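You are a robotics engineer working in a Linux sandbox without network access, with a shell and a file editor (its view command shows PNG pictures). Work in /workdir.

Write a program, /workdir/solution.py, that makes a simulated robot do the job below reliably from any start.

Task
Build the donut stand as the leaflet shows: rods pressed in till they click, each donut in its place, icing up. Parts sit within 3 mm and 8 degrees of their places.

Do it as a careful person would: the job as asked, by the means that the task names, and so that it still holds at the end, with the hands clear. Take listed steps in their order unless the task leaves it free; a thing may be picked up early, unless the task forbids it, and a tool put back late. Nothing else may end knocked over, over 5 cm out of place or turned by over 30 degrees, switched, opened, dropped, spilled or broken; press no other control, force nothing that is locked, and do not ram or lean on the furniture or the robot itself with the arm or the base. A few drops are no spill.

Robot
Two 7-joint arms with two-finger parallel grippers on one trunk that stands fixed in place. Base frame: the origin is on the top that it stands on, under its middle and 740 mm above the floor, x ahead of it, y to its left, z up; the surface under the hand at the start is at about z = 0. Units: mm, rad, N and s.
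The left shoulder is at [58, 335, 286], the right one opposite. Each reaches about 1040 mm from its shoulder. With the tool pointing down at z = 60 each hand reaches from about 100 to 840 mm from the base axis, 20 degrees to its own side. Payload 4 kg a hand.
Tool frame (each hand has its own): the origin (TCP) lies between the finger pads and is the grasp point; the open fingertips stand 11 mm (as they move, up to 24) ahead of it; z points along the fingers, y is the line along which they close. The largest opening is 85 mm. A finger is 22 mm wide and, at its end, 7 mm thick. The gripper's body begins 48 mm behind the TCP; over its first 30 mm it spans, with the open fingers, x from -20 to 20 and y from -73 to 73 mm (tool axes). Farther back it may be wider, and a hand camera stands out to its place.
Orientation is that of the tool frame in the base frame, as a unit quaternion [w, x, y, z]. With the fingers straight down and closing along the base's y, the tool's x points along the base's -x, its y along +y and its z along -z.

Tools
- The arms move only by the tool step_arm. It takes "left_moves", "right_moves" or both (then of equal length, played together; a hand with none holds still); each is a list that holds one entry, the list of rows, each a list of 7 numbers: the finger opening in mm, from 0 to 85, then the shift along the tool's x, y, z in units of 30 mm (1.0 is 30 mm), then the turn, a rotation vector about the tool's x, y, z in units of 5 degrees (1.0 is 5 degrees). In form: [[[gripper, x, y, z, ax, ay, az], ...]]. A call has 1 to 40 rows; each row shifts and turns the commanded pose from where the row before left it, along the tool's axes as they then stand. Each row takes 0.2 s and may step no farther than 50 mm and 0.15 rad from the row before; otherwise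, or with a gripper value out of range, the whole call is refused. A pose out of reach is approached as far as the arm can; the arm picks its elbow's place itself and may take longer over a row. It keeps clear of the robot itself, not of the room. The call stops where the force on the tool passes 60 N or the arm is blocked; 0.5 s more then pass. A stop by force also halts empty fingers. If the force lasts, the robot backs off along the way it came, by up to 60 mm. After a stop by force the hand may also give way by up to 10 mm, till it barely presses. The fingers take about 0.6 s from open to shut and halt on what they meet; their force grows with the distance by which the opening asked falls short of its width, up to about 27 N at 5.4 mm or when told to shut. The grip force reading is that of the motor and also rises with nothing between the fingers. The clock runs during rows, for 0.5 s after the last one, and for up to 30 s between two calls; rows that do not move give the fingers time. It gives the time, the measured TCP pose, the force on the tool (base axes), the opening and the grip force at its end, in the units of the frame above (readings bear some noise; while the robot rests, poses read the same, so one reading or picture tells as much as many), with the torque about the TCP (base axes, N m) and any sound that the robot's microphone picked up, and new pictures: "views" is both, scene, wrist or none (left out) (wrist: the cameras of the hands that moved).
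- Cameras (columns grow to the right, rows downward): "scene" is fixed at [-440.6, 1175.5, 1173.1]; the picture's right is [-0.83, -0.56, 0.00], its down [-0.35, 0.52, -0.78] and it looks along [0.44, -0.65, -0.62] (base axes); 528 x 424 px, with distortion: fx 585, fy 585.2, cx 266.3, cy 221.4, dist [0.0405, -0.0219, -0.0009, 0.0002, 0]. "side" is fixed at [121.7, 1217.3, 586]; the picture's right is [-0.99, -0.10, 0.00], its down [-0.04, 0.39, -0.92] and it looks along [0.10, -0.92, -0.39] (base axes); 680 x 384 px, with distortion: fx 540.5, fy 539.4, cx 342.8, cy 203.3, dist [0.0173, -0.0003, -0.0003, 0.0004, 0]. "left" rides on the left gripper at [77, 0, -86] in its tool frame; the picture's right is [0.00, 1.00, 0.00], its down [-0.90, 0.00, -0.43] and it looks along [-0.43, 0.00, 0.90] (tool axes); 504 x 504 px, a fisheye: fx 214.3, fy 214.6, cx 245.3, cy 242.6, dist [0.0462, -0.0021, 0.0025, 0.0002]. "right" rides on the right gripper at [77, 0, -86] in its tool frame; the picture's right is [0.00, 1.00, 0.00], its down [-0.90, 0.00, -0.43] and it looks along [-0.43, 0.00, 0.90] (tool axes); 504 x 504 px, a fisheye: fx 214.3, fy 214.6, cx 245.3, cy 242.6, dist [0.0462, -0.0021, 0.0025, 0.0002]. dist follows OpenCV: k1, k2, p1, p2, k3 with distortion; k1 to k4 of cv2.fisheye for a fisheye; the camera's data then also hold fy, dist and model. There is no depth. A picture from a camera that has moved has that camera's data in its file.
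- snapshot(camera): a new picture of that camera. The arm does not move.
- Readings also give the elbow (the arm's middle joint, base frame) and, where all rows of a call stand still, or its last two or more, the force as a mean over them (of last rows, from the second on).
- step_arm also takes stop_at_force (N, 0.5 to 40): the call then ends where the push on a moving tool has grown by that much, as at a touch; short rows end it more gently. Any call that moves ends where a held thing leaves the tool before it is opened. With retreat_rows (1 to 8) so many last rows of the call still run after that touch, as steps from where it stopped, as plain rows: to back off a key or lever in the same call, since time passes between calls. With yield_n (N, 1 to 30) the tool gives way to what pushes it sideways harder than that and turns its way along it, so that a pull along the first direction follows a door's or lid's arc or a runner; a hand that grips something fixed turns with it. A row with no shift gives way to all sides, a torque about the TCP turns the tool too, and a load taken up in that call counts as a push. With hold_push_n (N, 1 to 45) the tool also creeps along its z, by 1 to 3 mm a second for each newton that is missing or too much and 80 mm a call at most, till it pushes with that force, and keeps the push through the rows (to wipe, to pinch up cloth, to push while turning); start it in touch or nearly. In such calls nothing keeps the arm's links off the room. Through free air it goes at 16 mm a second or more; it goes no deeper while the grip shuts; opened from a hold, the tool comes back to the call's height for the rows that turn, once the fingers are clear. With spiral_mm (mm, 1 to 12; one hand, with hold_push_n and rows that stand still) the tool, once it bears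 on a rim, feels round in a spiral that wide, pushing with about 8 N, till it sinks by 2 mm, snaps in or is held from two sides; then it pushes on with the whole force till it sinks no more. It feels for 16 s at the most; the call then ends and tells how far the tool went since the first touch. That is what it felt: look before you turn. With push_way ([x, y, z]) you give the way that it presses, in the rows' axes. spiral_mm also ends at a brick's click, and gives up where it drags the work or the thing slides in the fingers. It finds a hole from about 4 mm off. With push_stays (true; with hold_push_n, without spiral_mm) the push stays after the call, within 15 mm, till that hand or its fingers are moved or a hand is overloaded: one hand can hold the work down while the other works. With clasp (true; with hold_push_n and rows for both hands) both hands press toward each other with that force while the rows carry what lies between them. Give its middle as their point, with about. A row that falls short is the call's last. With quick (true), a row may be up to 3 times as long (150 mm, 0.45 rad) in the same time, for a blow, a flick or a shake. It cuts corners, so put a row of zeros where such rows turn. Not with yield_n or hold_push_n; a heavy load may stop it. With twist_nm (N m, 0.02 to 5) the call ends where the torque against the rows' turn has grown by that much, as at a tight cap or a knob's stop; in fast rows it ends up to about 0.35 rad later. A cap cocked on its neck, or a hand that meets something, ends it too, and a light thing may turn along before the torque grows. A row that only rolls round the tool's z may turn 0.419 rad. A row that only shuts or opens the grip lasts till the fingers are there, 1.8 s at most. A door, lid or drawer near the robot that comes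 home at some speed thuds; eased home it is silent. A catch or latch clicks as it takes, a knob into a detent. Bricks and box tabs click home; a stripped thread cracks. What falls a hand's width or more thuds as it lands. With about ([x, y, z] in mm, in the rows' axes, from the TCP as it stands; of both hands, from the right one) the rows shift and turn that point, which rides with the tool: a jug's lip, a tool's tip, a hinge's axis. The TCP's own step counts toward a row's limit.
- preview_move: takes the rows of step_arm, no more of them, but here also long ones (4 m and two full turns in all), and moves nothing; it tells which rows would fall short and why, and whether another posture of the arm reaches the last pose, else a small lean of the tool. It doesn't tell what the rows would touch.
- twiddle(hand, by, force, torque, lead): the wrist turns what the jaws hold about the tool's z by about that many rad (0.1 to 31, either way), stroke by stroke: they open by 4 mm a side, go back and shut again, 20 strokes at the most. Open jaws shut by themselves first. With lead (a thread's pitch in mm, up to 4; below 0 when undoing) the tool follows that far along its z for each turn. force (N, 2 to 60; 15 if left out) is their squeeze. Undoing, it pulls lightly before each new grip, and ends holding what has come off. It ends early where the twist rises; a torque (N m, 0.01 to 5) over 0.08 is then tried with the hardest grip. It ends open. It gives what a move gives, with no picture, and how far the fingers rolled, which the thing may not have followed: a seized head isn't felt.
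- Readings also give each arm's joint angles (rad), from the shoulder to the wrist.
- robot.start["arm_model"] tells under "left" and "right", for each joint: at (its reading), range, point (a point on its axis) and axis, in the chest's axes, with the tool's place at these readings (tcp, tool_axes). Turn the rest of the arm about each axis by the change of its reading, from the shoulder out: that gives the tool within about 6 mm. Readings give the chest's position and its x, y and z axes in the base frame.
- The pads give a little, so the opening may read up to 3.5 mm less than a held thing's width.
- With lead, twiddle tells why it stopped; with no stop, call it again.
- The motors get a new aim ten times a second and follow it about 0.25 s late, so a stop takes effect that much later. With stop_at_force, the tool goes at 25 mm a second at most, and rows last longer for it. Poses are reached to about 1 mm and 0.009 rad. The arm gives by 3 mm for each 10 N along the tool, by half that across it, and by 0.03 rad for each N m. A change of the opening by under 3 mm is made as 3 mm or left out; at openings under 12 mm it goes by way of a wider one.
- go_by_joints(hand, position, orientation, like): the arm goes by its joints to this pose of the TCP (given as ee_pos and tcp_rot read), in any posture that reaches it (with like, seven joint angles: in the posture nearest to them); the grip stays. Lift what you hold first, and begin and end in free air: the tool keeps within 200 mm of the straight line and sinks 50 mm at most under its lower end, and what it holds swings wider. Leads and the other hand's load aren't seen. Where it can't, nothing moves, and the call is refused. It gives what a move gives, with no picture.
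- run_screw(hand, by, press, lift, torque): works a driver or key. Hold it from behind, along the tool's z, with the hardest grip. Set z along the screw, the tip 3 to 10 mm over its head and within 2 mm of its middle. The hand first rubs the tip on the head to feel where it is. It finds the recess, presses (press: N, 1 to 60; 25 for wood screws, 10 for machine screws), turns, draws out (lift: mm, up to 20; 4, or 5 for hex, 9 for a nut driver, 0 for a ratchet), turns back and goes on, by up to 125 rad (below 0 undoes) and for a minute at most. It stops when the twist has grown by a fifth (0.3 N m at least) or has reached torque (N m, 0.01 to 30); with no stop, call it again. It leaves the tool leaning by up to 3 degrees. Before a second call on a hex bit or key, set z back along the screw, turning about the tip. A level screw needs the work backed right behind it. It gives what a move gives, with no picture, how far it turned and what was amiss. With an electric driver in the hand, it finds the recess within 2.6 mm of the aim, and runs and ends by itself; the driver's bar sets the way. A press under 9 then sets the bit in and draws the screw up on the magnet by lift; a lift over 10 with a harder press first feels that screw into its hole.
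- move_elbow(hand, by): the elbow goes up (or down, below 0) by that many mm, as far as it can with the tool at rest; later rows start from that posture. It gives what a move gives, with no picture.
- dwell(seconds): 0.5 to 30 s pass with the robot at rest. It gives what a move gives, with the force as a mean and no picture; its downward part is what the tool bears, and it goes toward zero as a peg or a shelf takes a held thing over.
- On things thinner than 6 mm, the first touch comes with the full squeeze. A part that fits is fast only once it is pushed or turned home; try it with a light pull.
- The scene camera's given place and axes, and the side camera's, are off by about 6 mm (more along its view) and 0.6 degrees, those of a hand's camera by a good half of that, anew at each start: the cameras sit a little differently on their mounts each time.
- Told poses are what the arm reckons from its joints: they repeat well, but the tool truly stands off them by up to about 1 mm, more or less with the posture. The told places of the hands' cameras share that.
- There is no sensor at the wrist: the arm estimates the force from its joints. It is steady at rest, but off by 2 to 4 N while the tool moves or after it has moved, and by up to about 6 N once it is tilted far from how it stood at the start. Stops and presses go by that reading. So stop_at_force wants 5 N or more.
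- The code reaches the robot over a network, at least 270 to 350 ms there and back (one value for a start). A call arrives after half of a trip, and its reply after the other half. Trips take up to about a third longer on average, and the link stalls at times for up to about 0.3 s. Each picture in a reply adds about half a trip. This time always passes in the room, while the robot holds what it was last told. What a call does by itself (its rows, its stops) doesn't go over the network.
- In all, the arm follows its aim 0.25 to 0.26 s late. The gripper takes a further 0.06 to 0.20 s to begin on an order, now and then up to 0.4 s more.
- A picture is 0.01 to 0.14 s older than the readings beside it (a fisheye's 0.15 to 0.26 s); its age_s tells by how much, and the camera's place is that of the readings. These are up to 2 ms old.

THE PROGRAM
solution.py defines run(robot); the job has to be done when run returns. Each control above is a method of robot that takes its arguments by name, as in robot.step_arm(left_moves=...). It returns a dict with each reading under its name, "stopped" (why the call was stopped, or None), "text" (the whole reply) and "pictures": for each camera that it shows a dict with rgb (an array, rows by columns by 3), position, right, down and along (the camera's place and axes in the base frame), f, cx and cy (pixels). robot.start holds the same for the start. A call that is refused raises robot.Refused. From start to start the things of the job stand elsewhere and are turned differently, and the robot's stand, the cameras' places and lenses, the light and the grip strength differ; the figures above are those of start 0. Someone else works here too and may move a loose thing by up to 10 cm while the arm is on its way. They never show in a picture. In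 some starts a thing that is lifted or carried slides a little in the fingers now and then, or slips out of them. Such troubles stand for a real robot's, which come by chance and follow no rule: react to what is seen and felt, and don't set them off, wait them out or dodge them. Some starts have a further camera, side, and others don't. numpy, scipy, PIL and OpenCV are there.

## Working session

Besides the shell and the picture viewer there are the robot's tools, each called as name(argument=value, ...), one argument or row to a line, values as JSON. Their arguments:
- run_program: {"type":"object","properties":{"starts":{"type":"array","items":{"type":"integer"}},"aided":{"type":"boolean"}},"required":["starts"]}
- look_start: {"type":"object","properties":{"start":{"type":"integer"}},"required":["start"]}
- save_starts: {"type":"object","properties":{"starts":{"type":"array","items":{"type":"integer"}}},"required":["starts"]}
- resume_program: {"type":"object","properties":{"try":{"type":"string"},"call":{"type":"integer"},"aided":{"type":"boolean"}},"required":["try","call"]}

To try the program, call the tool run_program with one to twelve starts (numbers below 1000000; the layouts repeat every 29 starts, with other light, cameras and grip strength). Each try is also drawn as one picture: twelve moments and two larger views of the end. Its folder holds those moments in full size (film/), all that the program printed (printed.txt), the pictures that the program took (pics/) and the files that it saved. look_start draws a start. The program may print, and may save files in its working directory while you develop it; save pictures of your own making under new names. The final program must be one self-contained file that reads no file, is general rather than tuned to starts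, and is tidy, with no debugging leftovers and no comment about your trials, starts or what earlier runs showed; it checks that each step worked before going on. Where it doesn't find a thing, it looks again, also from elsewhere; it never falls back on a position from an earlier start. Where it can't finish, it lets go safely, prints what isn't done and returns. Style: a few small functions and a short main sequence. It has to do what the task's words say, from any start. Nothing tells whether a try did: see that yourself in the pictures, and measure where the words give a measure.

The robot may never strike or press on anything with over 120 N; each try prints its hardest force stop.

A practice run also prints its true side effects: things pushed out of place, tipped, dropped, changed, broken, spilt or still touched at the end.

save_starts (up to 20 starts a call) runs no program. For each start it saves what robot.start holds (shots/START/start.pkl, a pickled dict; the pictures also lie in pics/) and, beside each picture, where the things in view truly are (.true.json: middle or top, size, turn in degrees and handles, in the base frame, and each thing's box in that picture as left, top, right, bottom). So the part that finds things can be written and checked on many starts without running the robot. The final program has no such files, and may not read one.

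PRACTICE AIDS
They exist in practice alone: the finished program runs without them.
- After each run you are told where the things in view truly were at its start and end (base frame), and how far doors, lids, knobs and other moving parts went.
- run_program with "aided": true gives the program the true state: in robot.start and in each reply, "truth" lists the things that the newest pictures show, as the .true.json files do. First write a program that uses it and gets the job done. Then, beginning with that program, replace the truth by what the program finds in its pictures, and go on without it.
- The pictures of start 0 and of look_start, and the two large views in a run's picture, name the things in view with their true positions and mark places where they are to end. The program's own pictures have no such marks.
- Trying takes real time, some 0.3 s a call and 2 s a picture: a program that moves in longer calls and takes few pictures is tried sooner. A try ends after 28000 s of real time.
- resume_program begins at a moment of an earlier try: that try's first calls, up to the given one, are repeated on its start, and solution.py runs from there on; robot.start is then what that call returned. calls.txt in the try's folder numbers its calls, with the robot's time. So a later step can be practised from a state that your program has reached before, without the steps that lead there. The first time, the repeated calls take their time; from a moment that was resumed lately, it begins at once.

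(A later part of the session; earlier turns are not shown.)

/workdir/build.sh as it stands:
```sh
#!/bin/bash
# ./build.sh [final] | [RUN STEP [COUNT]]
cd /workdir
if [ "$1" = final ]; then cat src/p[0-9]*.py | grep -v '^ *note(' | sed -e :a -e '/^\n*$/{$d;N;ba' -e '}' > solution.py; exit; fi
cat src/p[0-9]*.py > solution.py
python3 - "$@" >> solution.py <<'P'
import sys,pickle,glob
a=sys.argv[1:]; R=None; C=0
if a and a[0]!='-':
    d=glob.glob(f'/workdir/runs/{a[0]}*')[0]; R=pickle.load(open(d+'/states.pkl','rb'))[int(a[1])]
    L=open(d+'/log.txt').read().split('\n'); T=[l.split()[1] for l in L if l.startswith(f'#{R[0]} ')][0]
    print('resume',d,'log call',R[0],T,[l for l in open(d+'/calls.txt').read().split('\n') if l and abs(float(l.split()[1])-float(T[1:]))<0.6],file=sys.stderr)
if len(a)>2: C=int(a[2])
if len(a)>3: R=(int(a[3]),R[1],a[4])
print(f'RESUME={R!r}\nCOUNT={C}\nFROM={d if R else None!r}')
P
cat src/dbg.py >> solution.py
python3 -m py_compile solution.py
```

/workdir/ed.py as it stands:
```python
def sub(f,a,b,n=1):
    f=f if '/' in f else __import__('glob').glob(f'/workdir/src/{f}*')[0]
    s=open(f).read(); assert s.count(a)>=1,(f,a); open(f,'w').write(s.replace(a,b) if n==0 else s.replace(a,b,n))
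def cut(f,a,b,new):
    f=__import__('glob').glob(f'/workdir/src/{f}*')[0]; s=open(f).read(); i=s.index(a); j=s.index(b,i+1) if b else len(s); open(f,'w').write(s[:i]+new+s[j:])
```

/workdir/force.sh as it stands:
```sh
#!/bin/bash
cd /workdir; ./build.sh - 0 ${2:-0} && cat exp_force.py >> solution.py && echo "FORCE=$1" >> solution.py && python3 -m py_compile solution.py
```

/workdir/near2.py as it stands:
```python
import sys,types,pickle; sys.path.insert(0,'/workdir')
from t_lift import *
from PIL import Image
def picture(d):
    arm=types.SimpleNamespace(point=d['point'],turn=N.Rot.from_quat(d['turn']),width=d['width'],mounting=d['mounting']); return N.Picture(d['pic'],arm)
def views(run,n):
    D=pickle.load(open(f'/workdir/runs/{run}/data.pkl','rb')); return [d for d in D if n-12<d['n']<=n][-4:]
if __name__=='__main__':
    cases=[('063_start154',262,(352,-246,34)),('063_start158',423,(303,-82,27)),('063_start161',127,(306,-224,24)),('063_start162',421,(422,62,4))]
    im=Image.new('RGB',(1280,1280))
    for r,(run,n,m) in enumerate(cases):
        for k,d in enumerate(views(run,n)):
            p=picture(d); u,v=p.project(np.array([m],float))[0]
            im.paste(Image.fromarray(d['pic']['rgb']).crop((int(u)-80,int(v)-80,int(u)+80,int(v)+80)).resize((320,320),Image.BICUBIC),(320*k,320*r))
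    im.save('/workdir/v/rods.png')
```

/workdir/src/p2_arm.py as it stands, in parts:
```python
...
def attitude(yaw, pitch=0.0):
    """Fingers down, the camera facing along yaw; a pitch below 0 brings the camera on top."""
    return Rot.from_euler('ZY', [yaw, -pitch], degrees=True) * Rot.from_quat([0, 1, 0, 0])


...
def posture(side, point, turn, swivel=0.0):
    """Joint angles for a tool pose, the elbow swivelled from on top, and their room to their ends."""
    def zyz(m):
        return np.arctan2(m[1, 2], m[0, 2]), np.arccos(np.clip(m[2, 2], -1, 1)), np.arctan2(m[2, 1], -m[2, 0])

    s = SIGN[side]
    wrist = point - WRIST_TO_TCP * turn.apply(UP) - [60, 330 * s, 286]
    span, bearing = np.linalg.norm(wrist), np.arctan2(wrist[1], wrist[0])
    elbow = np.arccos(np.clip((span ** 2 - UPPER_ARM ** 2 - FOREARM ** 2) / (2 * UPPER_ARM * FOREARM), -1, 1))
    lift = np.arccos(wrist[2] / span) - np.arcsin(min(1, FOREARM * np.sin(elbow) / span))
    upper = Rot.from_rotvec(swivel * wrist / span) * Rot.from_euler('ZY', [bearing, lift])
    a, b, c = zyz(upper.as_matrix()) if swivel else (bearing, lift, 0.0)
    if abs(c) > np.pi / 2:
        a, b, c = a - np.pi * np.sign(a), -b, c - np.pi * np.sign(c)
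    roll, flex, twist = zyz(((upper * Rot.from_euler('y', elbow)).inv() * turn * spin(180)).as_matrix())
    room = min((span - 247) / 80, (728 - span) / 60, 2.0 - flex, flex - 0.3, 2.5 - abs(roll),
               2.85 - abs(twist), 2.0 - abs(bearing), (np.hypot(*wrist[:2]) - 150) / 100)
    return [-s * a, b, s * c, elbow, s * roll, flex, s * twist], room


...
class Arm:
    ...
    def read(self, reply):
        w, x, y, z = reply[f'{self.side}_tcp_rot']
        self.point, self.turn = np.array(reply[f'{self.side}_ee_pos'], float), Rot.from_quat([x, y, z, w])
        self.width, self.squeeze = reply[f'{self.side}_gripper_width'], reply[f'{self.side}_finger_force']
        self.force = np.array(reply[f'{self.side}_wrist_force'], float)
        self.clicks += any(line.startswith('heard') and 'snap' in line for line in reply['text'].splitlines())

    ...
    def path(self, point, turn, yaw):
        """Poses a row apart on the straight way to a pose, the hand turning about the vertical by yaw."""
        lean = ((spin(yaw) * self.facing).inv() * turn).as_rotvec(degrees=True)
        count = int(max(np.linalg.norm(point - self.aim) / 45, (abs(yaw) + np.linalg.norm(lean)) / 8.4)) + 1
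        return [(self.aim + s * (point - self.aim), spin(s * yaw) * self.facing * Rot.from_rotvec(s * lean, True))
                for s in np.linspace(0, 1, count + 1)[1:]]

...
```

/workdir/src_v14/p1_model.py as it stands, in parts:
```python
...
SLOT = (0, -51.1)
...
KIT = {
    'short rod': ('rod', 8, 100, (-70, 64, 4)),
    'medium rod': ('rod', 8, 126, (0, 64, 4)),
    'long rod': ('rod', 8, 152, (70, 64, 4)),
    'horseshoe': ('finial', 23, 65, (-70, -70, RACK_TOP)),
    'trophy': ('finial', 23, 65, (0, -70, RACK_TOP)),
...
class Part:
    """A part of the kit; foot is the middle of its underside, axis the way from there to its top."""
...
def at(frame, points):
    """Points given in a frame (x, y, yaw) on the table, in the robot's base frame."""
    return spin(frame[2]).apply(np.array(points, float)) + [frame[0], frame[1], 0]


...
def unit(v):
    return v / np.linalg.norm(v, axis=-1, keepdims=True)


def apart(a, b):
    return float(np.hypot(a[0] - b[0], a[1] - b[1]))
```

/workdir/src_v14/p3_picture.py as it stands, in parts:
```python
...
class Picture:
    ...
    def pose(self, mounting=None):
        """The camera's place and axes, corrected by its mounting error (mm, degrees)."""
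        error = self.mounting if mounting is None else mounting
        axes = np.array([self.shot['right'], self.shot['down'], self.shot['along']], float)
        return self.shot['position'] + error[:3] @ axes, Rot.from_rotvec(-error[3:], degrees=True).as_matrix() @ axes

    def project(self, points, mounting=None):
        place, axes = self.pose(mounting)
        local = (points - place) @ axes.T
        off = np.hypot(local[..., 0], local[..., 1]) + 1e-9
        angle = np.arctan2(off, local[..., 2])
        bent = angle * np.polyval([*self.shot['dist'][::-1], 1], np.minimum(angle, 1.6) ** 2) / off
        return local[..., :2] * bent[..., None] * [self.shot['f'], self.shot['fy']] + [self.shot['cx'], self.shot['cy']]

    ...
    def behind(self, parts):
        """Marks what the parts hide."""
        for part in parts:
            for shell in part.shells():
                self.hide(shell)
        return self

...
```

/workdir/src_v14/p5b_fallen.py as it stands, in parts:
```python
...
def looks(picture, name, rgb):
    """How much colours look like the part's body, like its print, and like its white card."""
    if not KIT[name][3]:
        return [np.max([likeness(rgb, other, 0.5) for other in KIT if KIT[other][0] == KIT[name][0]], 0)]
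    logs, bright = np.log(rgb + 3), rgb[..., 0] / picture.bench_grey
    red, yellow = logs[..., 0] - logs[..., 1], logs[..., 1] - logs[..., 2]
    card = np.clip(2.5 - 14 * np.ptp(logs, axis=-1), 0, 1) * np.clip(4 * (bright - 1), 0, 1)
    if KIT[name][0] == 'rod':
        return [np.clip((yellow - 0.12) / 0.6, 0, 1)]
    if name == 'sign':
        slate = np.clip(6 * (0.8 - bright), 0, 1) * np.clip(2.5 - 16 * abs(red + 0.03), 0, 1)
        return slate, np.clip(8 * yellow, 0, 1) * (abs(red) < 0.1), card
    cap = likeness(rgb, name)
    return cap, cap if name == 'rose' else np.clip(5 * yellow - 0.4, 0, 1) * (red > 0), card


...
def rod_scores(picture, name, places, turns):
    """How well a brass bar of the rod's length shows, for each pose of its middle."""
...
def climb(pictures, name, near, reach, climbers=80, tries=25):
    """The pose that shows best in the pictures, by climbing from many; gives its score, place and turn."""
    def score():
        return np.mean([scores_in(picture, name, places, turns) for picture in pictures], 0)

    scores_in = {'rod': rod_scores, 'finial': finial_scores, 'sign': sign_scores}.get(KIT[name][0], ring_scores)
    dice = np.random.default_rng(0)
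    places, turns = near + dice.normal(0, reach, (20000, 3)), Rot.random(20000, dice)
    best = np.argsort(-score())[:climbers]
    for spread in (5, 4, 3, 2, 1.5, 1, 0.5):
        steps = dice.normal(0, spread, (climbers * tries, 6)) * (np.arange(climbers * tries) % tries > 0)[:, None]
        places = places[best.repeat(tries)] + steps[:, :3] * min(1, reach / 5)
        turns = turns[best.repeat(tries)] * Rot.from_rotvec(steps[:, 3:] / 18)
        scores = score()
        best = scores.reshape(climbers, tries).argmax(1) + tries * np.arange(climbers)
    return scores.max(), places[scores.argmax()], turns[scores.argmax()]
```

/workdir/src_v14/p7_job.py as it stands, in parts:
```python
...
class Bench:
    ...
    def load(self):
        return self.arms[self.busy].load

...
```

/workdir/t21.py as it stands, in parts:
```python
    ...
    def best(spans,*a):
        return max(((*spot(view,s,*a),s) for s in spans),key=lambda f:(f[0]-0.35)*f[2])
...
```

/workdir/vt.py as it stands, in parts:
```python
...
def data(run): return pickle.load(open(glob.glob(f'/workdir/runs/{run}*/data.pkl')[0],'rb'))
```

```bash
cd /workdir && cat > tq.py <<'E'
from t_lift import *
np.set_printoptions(precision=2,suppress=True)
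for h in (240,220):
  turn=N.attitude(h+0)
  for z in (330,259,189,130):
    for sw in (0,.45,-.45):
        q,r=N.posture('right',np.array([211,-58.,z]),turn,sw); print(h,z,sw,np.array(q),round(r,2))
E
python3 tq.py; python3 - <<'E'
import pickle
s=pickle.load(open('/workdir/shots/0/start.pkl','rb'))
for j in s['arm_model']['right']['joints'] if 'joints' in s['arm_model']['right'] else s['arm_model']['right']: print(j)
E
grep -h "out of reach" runs/0[56]*/log.txt | grep -v preview | cut -c1-260 | head -40
```

```text
240 330 0 [ 1.06  0.01 -0.    1.78  0.    1.35 -0.02] 0.65
240 330 0.45 [ 2.84 -0.29  1.43  1.78  0.3   1.41 -0.41] 0.59
240 330 -0.45 [-0.71 -0.29 -1.43  1.78 -0.3   1.41  0.38] 0.59
240 259 0 [ 1.06  0.07 -0.    1.96  0.    1.12 -0.02] 0.82
240 259 0.45 [-0.14  0.33 -1.52  1.96  0.35  1.19 -0.47] 0.81
240 259 -0.45 [ 2.27  0.33  1.52  1.96 -0.35  1.19  0.43] 0.81
240 189 0 [ 1.06  0.17 -0.    2.1   0.    0.87 -0.02] 0.57
240 189 0.45 [ 0.08  0.39 -1.27  2.1   0.45  0.97 -0.55] 0.67
240 189 -0.45 [ 2.05  0.39  1.27  2.1  -0.45  0.97  0.52] 0.67
240 130 0 [ 1.06  0.29 -0.    2.2   0.    0.65 -0.02] 0.35
240 130 0.45 [ 0.28  0.47 -1.05  2.2   0.59  0.78 -0.67] 0.48
240 130 -0.45 [ 1.85  0.47  1.05  2.2  -0.59  0.78  0.63] 0.48
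220 330 0 [ 1.06  0.01 -0.    1.78  0.    1.35 -0.37] 0.65
220 330 0.45 [ 2.84 -0.29  1.43  1.78  0.3   1.41 -0.76] 0.59
220 330 -0.45 [-0.71 -0.29 -1.43  1.78 -0.3   1.41  0.03] 0.59
220 259 0 [ 1.06  0.07 -0.    1.96  0.    1.12 -0.37] 0.82
220 259 0.45 [-0.14  0.33 -1.52  1.96  0.35  1.19 -0.82] 0.81
220 259 -0.45 [ 2.27  0.33  1.52  1.96 -0.35  1.19  0.08] 0.81
220 189 0 [ 1.06  0.17 -0.    2.1  -0.    0.87 -0.37] 0.57
220 189 0.45 [ 0.08  0.39 -1.27  2.1   0.45  0.97 -0.9 ] 0.67
220 189 -0.45 [ 2.05  0.39  1.27  2.1  -0.45  0.97  0.17] 0.67
220 130 0 [ 1.06  0.29 -0.    2.2  -0.    0.65 -0.37] 0.35
220 130 0.45 [ 0.28  0.47 -1.05  2.2   0.59  0.78 -1.01] 0.48
220 130 -0.45 [ 1.85  0.47  1.05  2.2  -0.59  0.78  0.28] 0.48
at
range
point
axis
slides
tcp
tool_axes
#140 t364 TROUBLE its place is out of reach
#173 t382 TROUBLE its place is out of reach
#174 t383 TROUBLE again its place is out of reach
#1942 t3895  . step r 111.1 -479.6 46.1 F -1.2 -1.3 -1.5 w 0.00 24.50 1.7 -0.5 3.1 2.5 0.1 0.4 -0.1 e656 right hand out of reach, approached as far as the arm can: row 9 (row 9: joint 3, 4 at its end (1 is at the shoulder); short by 4.0 mm and 0.0 rad)
#1942 t3895 TROUBLE the right hand did not get to [ 113. -464.   46.] (out of reach)
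#192 t437  . step r 217.6 -467.2 86.2 F -6.8 3.5 40.1 w 7.70 29.50 -1.7 0.9 -1.5 2.5 1.1 1.0 -2.3 e550 right hand out of reach, approached as far as the arm can: row 1 (row 1: joint 4 at its end (1 is at the shoulder); short by 4.0 mm and 0.0 rad)
#192 t437 TROUBLE the right hand did not get to [ 217. -469.   70.] (out of reach)
#384 t847  . step r 218.2 -470.0 86.6 F -7.9 0.6 46.3 w 7.70 29.90 -1.7 0.9 -1.6 2.5 1.1 1.1 -2.3 e546 right hand out of reach, approached as far as the arm can: row 1 (row 1: joint 4 at its end (1 is at the shoulder); short by 4.0 mm and 0.0 rad)
#384 t847 TROUBLE the right hand did not get to [ 217. -470.   68.] (out of reach)
#744 t1747 TROUBLE its place is out of reach
#337 t876  . step r 220.3 -109.6 112.9 F -0.9 -0.9 3.0 w 21.60 0.20 3.1 -0.8 1.6 2.4 1.0 1.0 -1.0 e585 right hand out of reach, approached as far as the arm can: row 1 (row 1: joint 1 at its end (1 is at the shoulder); short by 17.0 mm and 0.0 rad)
#337 t876 TROUBLE the right hand did not get to [ 220. -109.   96.] (out of reach)
#820 t1758  . step r 226.4 -127.8 76.5 F -1.7 0.0 1.1 w 0.00 32.40 3.1 -0.9 1.7 2.4 1.2 1.0 -0.8 e537 right hand out of reach, approached as far as the arm can: row 11 (row 11: joint 1 at its end (1 is at the shoulder); short by 8.0 mm and 0.0 rad)
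#820 t1758 TROUBLE the right hand did not get to [ 225. -127.   67.] (out of reach)
#872 t1911  . step r 187.1 -149.4 48.1 F -1.9 0.6 4.1 w 0.00 32.10 -1.8 -0.8 -1.9 2.5 -1.2 1.1 0.2 e566 right hand out of reach, approached as far as the arm can: row 11 (row 11: joint 4 at its end (1 is at the shoulder); short by 3.0 mm and 0.0 rad) | stopped
#1465 t3076  . step l 290.4 127.3 107.4 F 0.9 0.3 2.1 w 0.00 21.50 3.1 -0.9 1.6 2.4 1.3 1.2 -2.3 e559 left hand out of reach, approached as far as the arm can: row 11 (row 11: joint 1 at its end (1 is at the shoulder); short by 10.0 mm and 0.0 rad)
#1465 t3076 TROUBLE the left hand did not get to [289. 127.  88.] (out of reach)
#207 t450 TROUBLE again its place is out of reach
#144 t398  . step r 212.3 -56.9 202.6 F -0.3 -1.2 0.5 w 8.10 39.30 3.1 -0.6 1.6 2.1 0.6 1.1 0.7 e648 right hand out of reach, approached as far as the arm can: row 2 (row 2: joint 1 at its end (1 is at the shoulder); short by 14.0 mm and 0.0 rad)
#144 t398 TROUBLE the right hand did not get to [211. -58. 189.] (out of reach)
#353 t869  . step r 211.0 -58.0 203.4 F -0.6 -1.1 0.1 w 7.50 38.70 3.1 -0.5 1.6 2.1 0.6 1.1 0.4 e658 right hand out of reach, approached as far as the arm can: row 2 (row 2: joint 1 at its end (1 is at the shoulder); short by 15.0 mm and 0.0 rad)
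#353 t869 TROUBLE the right hand did not get to [211. -58. 189.] (out of reach)
```

```bash
cd /workdir && python3 - <<'E'
from ed import *
sub('p2',"    if abs(c) > np.pi / 2:\n","    if abs(a) + abs(c) > np.pi:\n")
E
./build.sh - 0 0; python3 tq.py | head -12
cat > t_rod.py <<'E'
import re,glob,sys
from near2 import *
from multiprocessing import Pool
np.set_printoptions(precision=2,suppress=True)
def load():
    out=[]
    for f in sorted(glob.glob('runs/06[23]*/log.txt')):
        run=f.split('/')[1]; D=None
        for l in open(f):
            m=re.match(r'#(\d+) t\d+ stray (\w+ rod) (\S+) \[(.*?)\] \[(.*?)\]',l)
            if not m: continue
            if D is None:
                try: D=pickle.load(open(f'runs/{run}/data.pkl','rb'))
                except Exception: break
            n=int(m[1]); V=[d for d in D if n-12<d['n']<=n][-4:]
            if len(V)==4: out.append((run,n,m[2],float(m[3]),np.array(m[4].split(),float),np.array(m[5].split(),float),V))
    return out
def pics(c):
    run,n,name,s,mid,ax,V=c
    others=[N.Part(a,f,y) for a,f,y in V[0]['loose']+V[0]['built'] if a!=name and a.endswith('rod')]
    return [picture(d).behind(others) for d in V]
def spot(c):
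    V=c[6]; P=np.mean([d['point']+N.Rot.from_quat(d['turn']).apply([77,0,0]) for d in V],0); return np.array([*P[:2],20])
if __name__=='__main__':
    C=load(); pickle.dump(C,open('/tmp/rodcases.pkl','wb')); print(len(C))
    for c in C:
        if (c[0][-3:],c[1]) in (('157',104),('157',116),('162',203),('162',215),('161',127),('154',262),('158',423)) :
            P=pics(c); ts=np.arange(-60,61,6.)
            t=N.Rot.align_vectors([c[5]],[N.UP])[0]; T=N.Rot.concatenate([t]*len(ts))
            print(c[:4],c[4],spot(c)); print('  ',np.mean([N.rod_scores(p,c[2],c[4]+ts[:,None]*c[5],T) for p in P],0))
E
python3 t_rod.py 2>&1 | grep -v Warn; nproc
```

```text
240 330 0 [ 1.06  0.01 -0.    1.78  0.    1.35 -0.02] 0.65
240 330 0.45 [-0.3   0.29 -1.71  1.78  0.3   1.41 -0.41] 0.59
240 330 -0.45 [-0.71 -0.29 -1.43  1.78 -0.3   1.41  0.38] 0.59
240 259 0 [ 1.06  0.07 -0.    1.96  0.    1.12 -0.02] 0.82
240 259 0.45 [-0.14  0.33 -1.52  1.96  0.35  1.19 -0.47] 0.81
240 259 -0.45 [-0.87 -0.33 -1.62  1.96 -0.35  1.19  0.43] 0.81
240 189 0 [ 1.06  0.17 -0.    2.1   0.    0.87 -0.02] 0.57
240 189 0.45 [ 0.08  0.39 -1.27  2.1   0.45  0.97 -0.55] 0.67
240 189 -0.45 [-1.1  -0.39 -1.87  2.1  -0.45  0.97  0.52] 0.67
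240 130 0 [ 1.06  0.29 -0.    2.2   0.    0.65 -0.02] 0.35
240 130 0.45 [ 0.28  0.47 -1.05  2.2   0.59  0.78 -0.67] 0.48
240 130 -0.45 [ 1.85  0.47  1.05  2.2  -0.59  0.78  0.63] 0.48
142
('062_start157', 104, 'medium rod', 0.13) [ 381.15 -139.33    0.6 ] [ 338.15 -152.21   20.  ]
   [-0.15 -0.13 -0.09 -0.05 -0.04 -0.01  0.03  0.05  0.07  0.11  0.13  0.14
  0.18  0.22  0.3   0.27  0.23  0.19  0.16  0.15  0.12]
('062_start157', 116, 'medium rod', 0.03) [ 353.93 -147.74    5.06] [ 332.21 -193.88   20.  ]
   [-0.26 -0.24 -0.25 -0.2  -0.15 -0.17 -0.1  -0.08 -0.05 -0.03  0.03  0.02
  0.05  0.09  0.11  0.13  0.18  0.18  0.2   0.3   0.31]
('063_start154', 262, 'long rod', 0.09) [ 352.29 -246.06   34.39] [ 350.33 -225.92   20.  ]
   [-0.14 -0.15 -0.13 -0.11 -0.1  -0.07 -0.06 -0.03 -0.01 -0.01  0.09 -0.01
 -0.   -0.03 -0.03 -0.04 -0.07 -0.06 -0.11 -0.09 -0.13]
('063_start157', 104, 'medium rod', 0.31) [287.96 -12.04   3.61] [293.67 -14.19  20.  ]
   [-0.04 -0.03 -0.01  0.03  0.06  0.07  0.1   0.13  0.13  0.19  0.32  0.17
  0.14  0.12  0.08  0.04  0.02  0.   -0.04 -0.06 -0.06]
('063_start158', 423, 'short rod', 0.1) [303.8  -82.24  27.26] [302.85 -83.52  20.  ]
   [-0.22 -0.19 -0.16 -0.16 -0.12 -0.11 -0.09 -0.04 -0.01  0.03  0.1   0.01
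  0.02  0.   -0.03 -0.04 -0.08 -0.09 -0.12 -0.15 -0.15]
('063_start161', 127, 'medium rod', -0.08) [ 305.71 -224.47   24.81] [ 299.81 -231.55   20.  ]
   [-0.23 -0.23 -0.22 -0.23 -0.22 -0.19 -0.18 -0.17 -0.17 -0.13 -0.09 -0.15
 -0.16 -0.16 -0.19 -0.2  -0.21 -0.23 -0.23 -0.24 -0.25]
('063_start162', 203, 'long rod', 0.06) [ 206.28 -155.8     5.19] [ 242.7  -142.02   20.  ]
   [-0.14 -0.13 -0.1  -0.09 -0.08 -0.05 -0.03 -0.    0.01  0.04  0.06  0.08
  0.1   0.14  0.15  0.1   0.07  0.07  0.05  0.02  0.01]
('063_start162', 215, 'long rod', -0.04) [ 237.99 -149.02    6.87] [ 287.77 -133.11   20.  ]
   [-0.23 -0.23 -0.21 -0.19 -0.17 -0.15 -0.13 -0.1  -0.09 -0.06 -0.04 -0.02
  0.    0.01  0.05  0.06  0.08  0.1   0.12  0.19  0.14]
2
```

```bash
cd /workdir && cat > t_rod2.py <<'E'
from t_rod import *
C=pickle.load(open('/tmp/rodcases.pkl','rb'))
for c in C:
    if (c[0][:3],c[0][-3:],c[1]) in (('063','161',127),('063','154',262),('063','158',423),('063','161',195),('063','153',103),('063','160',451)):
        print(c[:4])
        for p in pics(c)[:2]:
            ax=c[5]/np.linalg.norm(c[5]); ac=N.unit(np.cross(p.pose()[0]-c[4],ax)); h=N.KIT[c[2]][2]/2-4
            pts=c[4]+np.linspace(-h,h,30)[None,:,None]*ax+np.array([-9,-6,-3.5,-2.5,-1.2,0,1.2,2.5,3.5,6,9])[:,None,None]*ac
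            rgb,seen=p.read(p.project(pts)); m=np.median(rgb,1); L=np.log(m+3)
            print('   grey',round(p.bench_grey),'R',m[:,0].round(),'\n     red',L[:,0]-L[:,1],'\n     yel',L[:,1]-L[:,2])
E
python3 t_rod2.py 2>&1 | grep -v Warn
```

```text
('063_start153', 103, 'medium rod', 0.45)
   grey 186 R [134. 135. 113. 136. 186. 170. 127. 107. 101. 107. 117.] 
     red [-0.03 -0.01  0.07  0.12  0.11  0.15  0.21  0.19  0.14 -0.02 -0.05] 
     yel [-0.06 -0.03  0.25  0.41  0.38  0.52  0.78  0.68  0.37 -0.03 -0.06]
   grey 167 R [144. 140. 108. 105. 180. 204. 162. 139. 137. 146. 163.] 
     red [-0.01  0.    0.12  0.17  0.11  0.11  0.18  0.2   0.15  0.01 -0.  ] 
     yel [-0.02 -0.    0.33  0.61  0.4   0.43  0.66  0.65  0.37  0.02 -0.01]
('063_start154', 262, 'long rod', 0.09)
   grey 127 R [142. 125.  94.  90.  99. 139. 160. 136. 116. 127. 128.] 
     red [0.22 0.24 0.26 0.3  0.24 0.15 0.12 0.16 0.24 0.17 0.15] 
     yel [0.32 0.28 0.41 0.69 0.7  0.45 0.38 0.47 0.57 0.38 0.29]
   grey 147 R [153. 149. 121. 125. 172. 198. 176. 127. 102.  96.  92.] 
     red [0.16 0.19 0.24 0.2  0.14 0.13 0.18 0.24 0.26 0.06 0.03] 
     yel [0.38 0.39 0.56 0.55 0.4  0.39 0.5  0.79 0.71 0.33 0.18]
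('063_start158', 423, 'short rod', 0.1)
   grey 144 R [188. 184. 150. 150. 162. 155. 134. 126. 136. 164. 174.] 
     red [0.02 0.06 0.11 0.13 0.16 0.17 0.21 0.18 0.13 0.05 0.03] 
     yel [0.04 0.08 0.24 0.36 0.41 0.53 0.6  0.48 0.31 0.07 0.03]
   grey 150 R [176. 170. 149. 140. 151. 175. 174. 153. 150. 186. 194.] 
     red [0.04 0.04 0.1  0.14 0.14 0.14 0.15 0.16 0.15 0.06 0.03] 
     yel [0.04 0.07 0.21 0.32 0.4  0.39 0.43 0.43 0.32 0.08 0.05]
('063_start160', 451, 'short rod', 0.19)
   grey 170 R [169. 164. 172. 196. 220. 211. 179. 147. 140. 158. 167.] 
     red [0.   0.02 0.07 0.06 0.06 0.08 0.11 0.13 0.1  0.03 0.  ] 
     yel [-0.    0.04  0.18  0.24  0.28  0.3   0.34  0.32  0.2   0.03 -0.01]
   grey 152 R [152. 145. 137. 151. 178. 186. 165. 132. 124. 139. 148.] 
     red [0.   0.03 0.14 0.16 0.19 0.12 0.13 0.14 0.11 0.03 0.01] 
     yel [0.   0.04 0.35 0.47 0.49 0.56 0.58 0.43 0.27 0.04 0.01]
('063_start161', 127, 'medium rod', -0.08)
   grey 208 R [106. 102. 127. 154. 185. 194. 185. 151. 124. 100. 101.] 
     red [0.17 0.17 0.17 0.15 0.12 0.09 0.12 0.14 0.16 0.17 0.15] 
     yel [0.07 0.11 0.48 0.43 0.37 0.33 0.35 0.33 0.33 0.12 0.06]
   grey 196 R [ 92.  90. 135. 158. 177. 182. 172. 135. 117.  98.  98.] 
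     red [0.24 0.26 0.19 0.15 0.11 0.08 0.11 0.16 0.21 0.23 0.22] 
     yel [0.18 0.29 0.43 0.4  0.33 0.34 0.34 0.38 0.36 0.25 0.12]
('063_start161', 195, 'medium rod', -0.0)
   grey 155 R [254. 219. 127.  91.  64.  61.  66. 111. 150. 173. 250.] 
     red [-0.    0.02  0.21  0.25  0.28  0.25  0.23  0.13  0.14  0.1   0.05] 
     yel [-0.04  0.03  0.55  0.71  0.67  0.49  0.42  0.27  0.29  0.25  0.01]
   grey 190 R [222. 158.  97.  66.  56.  57.  62.  86. 119. 163. 212.] 
     red [ 0.    0.12  0.21  0.23  0.16  0.11  0.12  0.19  0.22  0.08 -0.  ] 
     yel [0.01 0.27 0.55 0.43 0.22 0.12 0.19 0.35 0.49 0.15 0.01]
```

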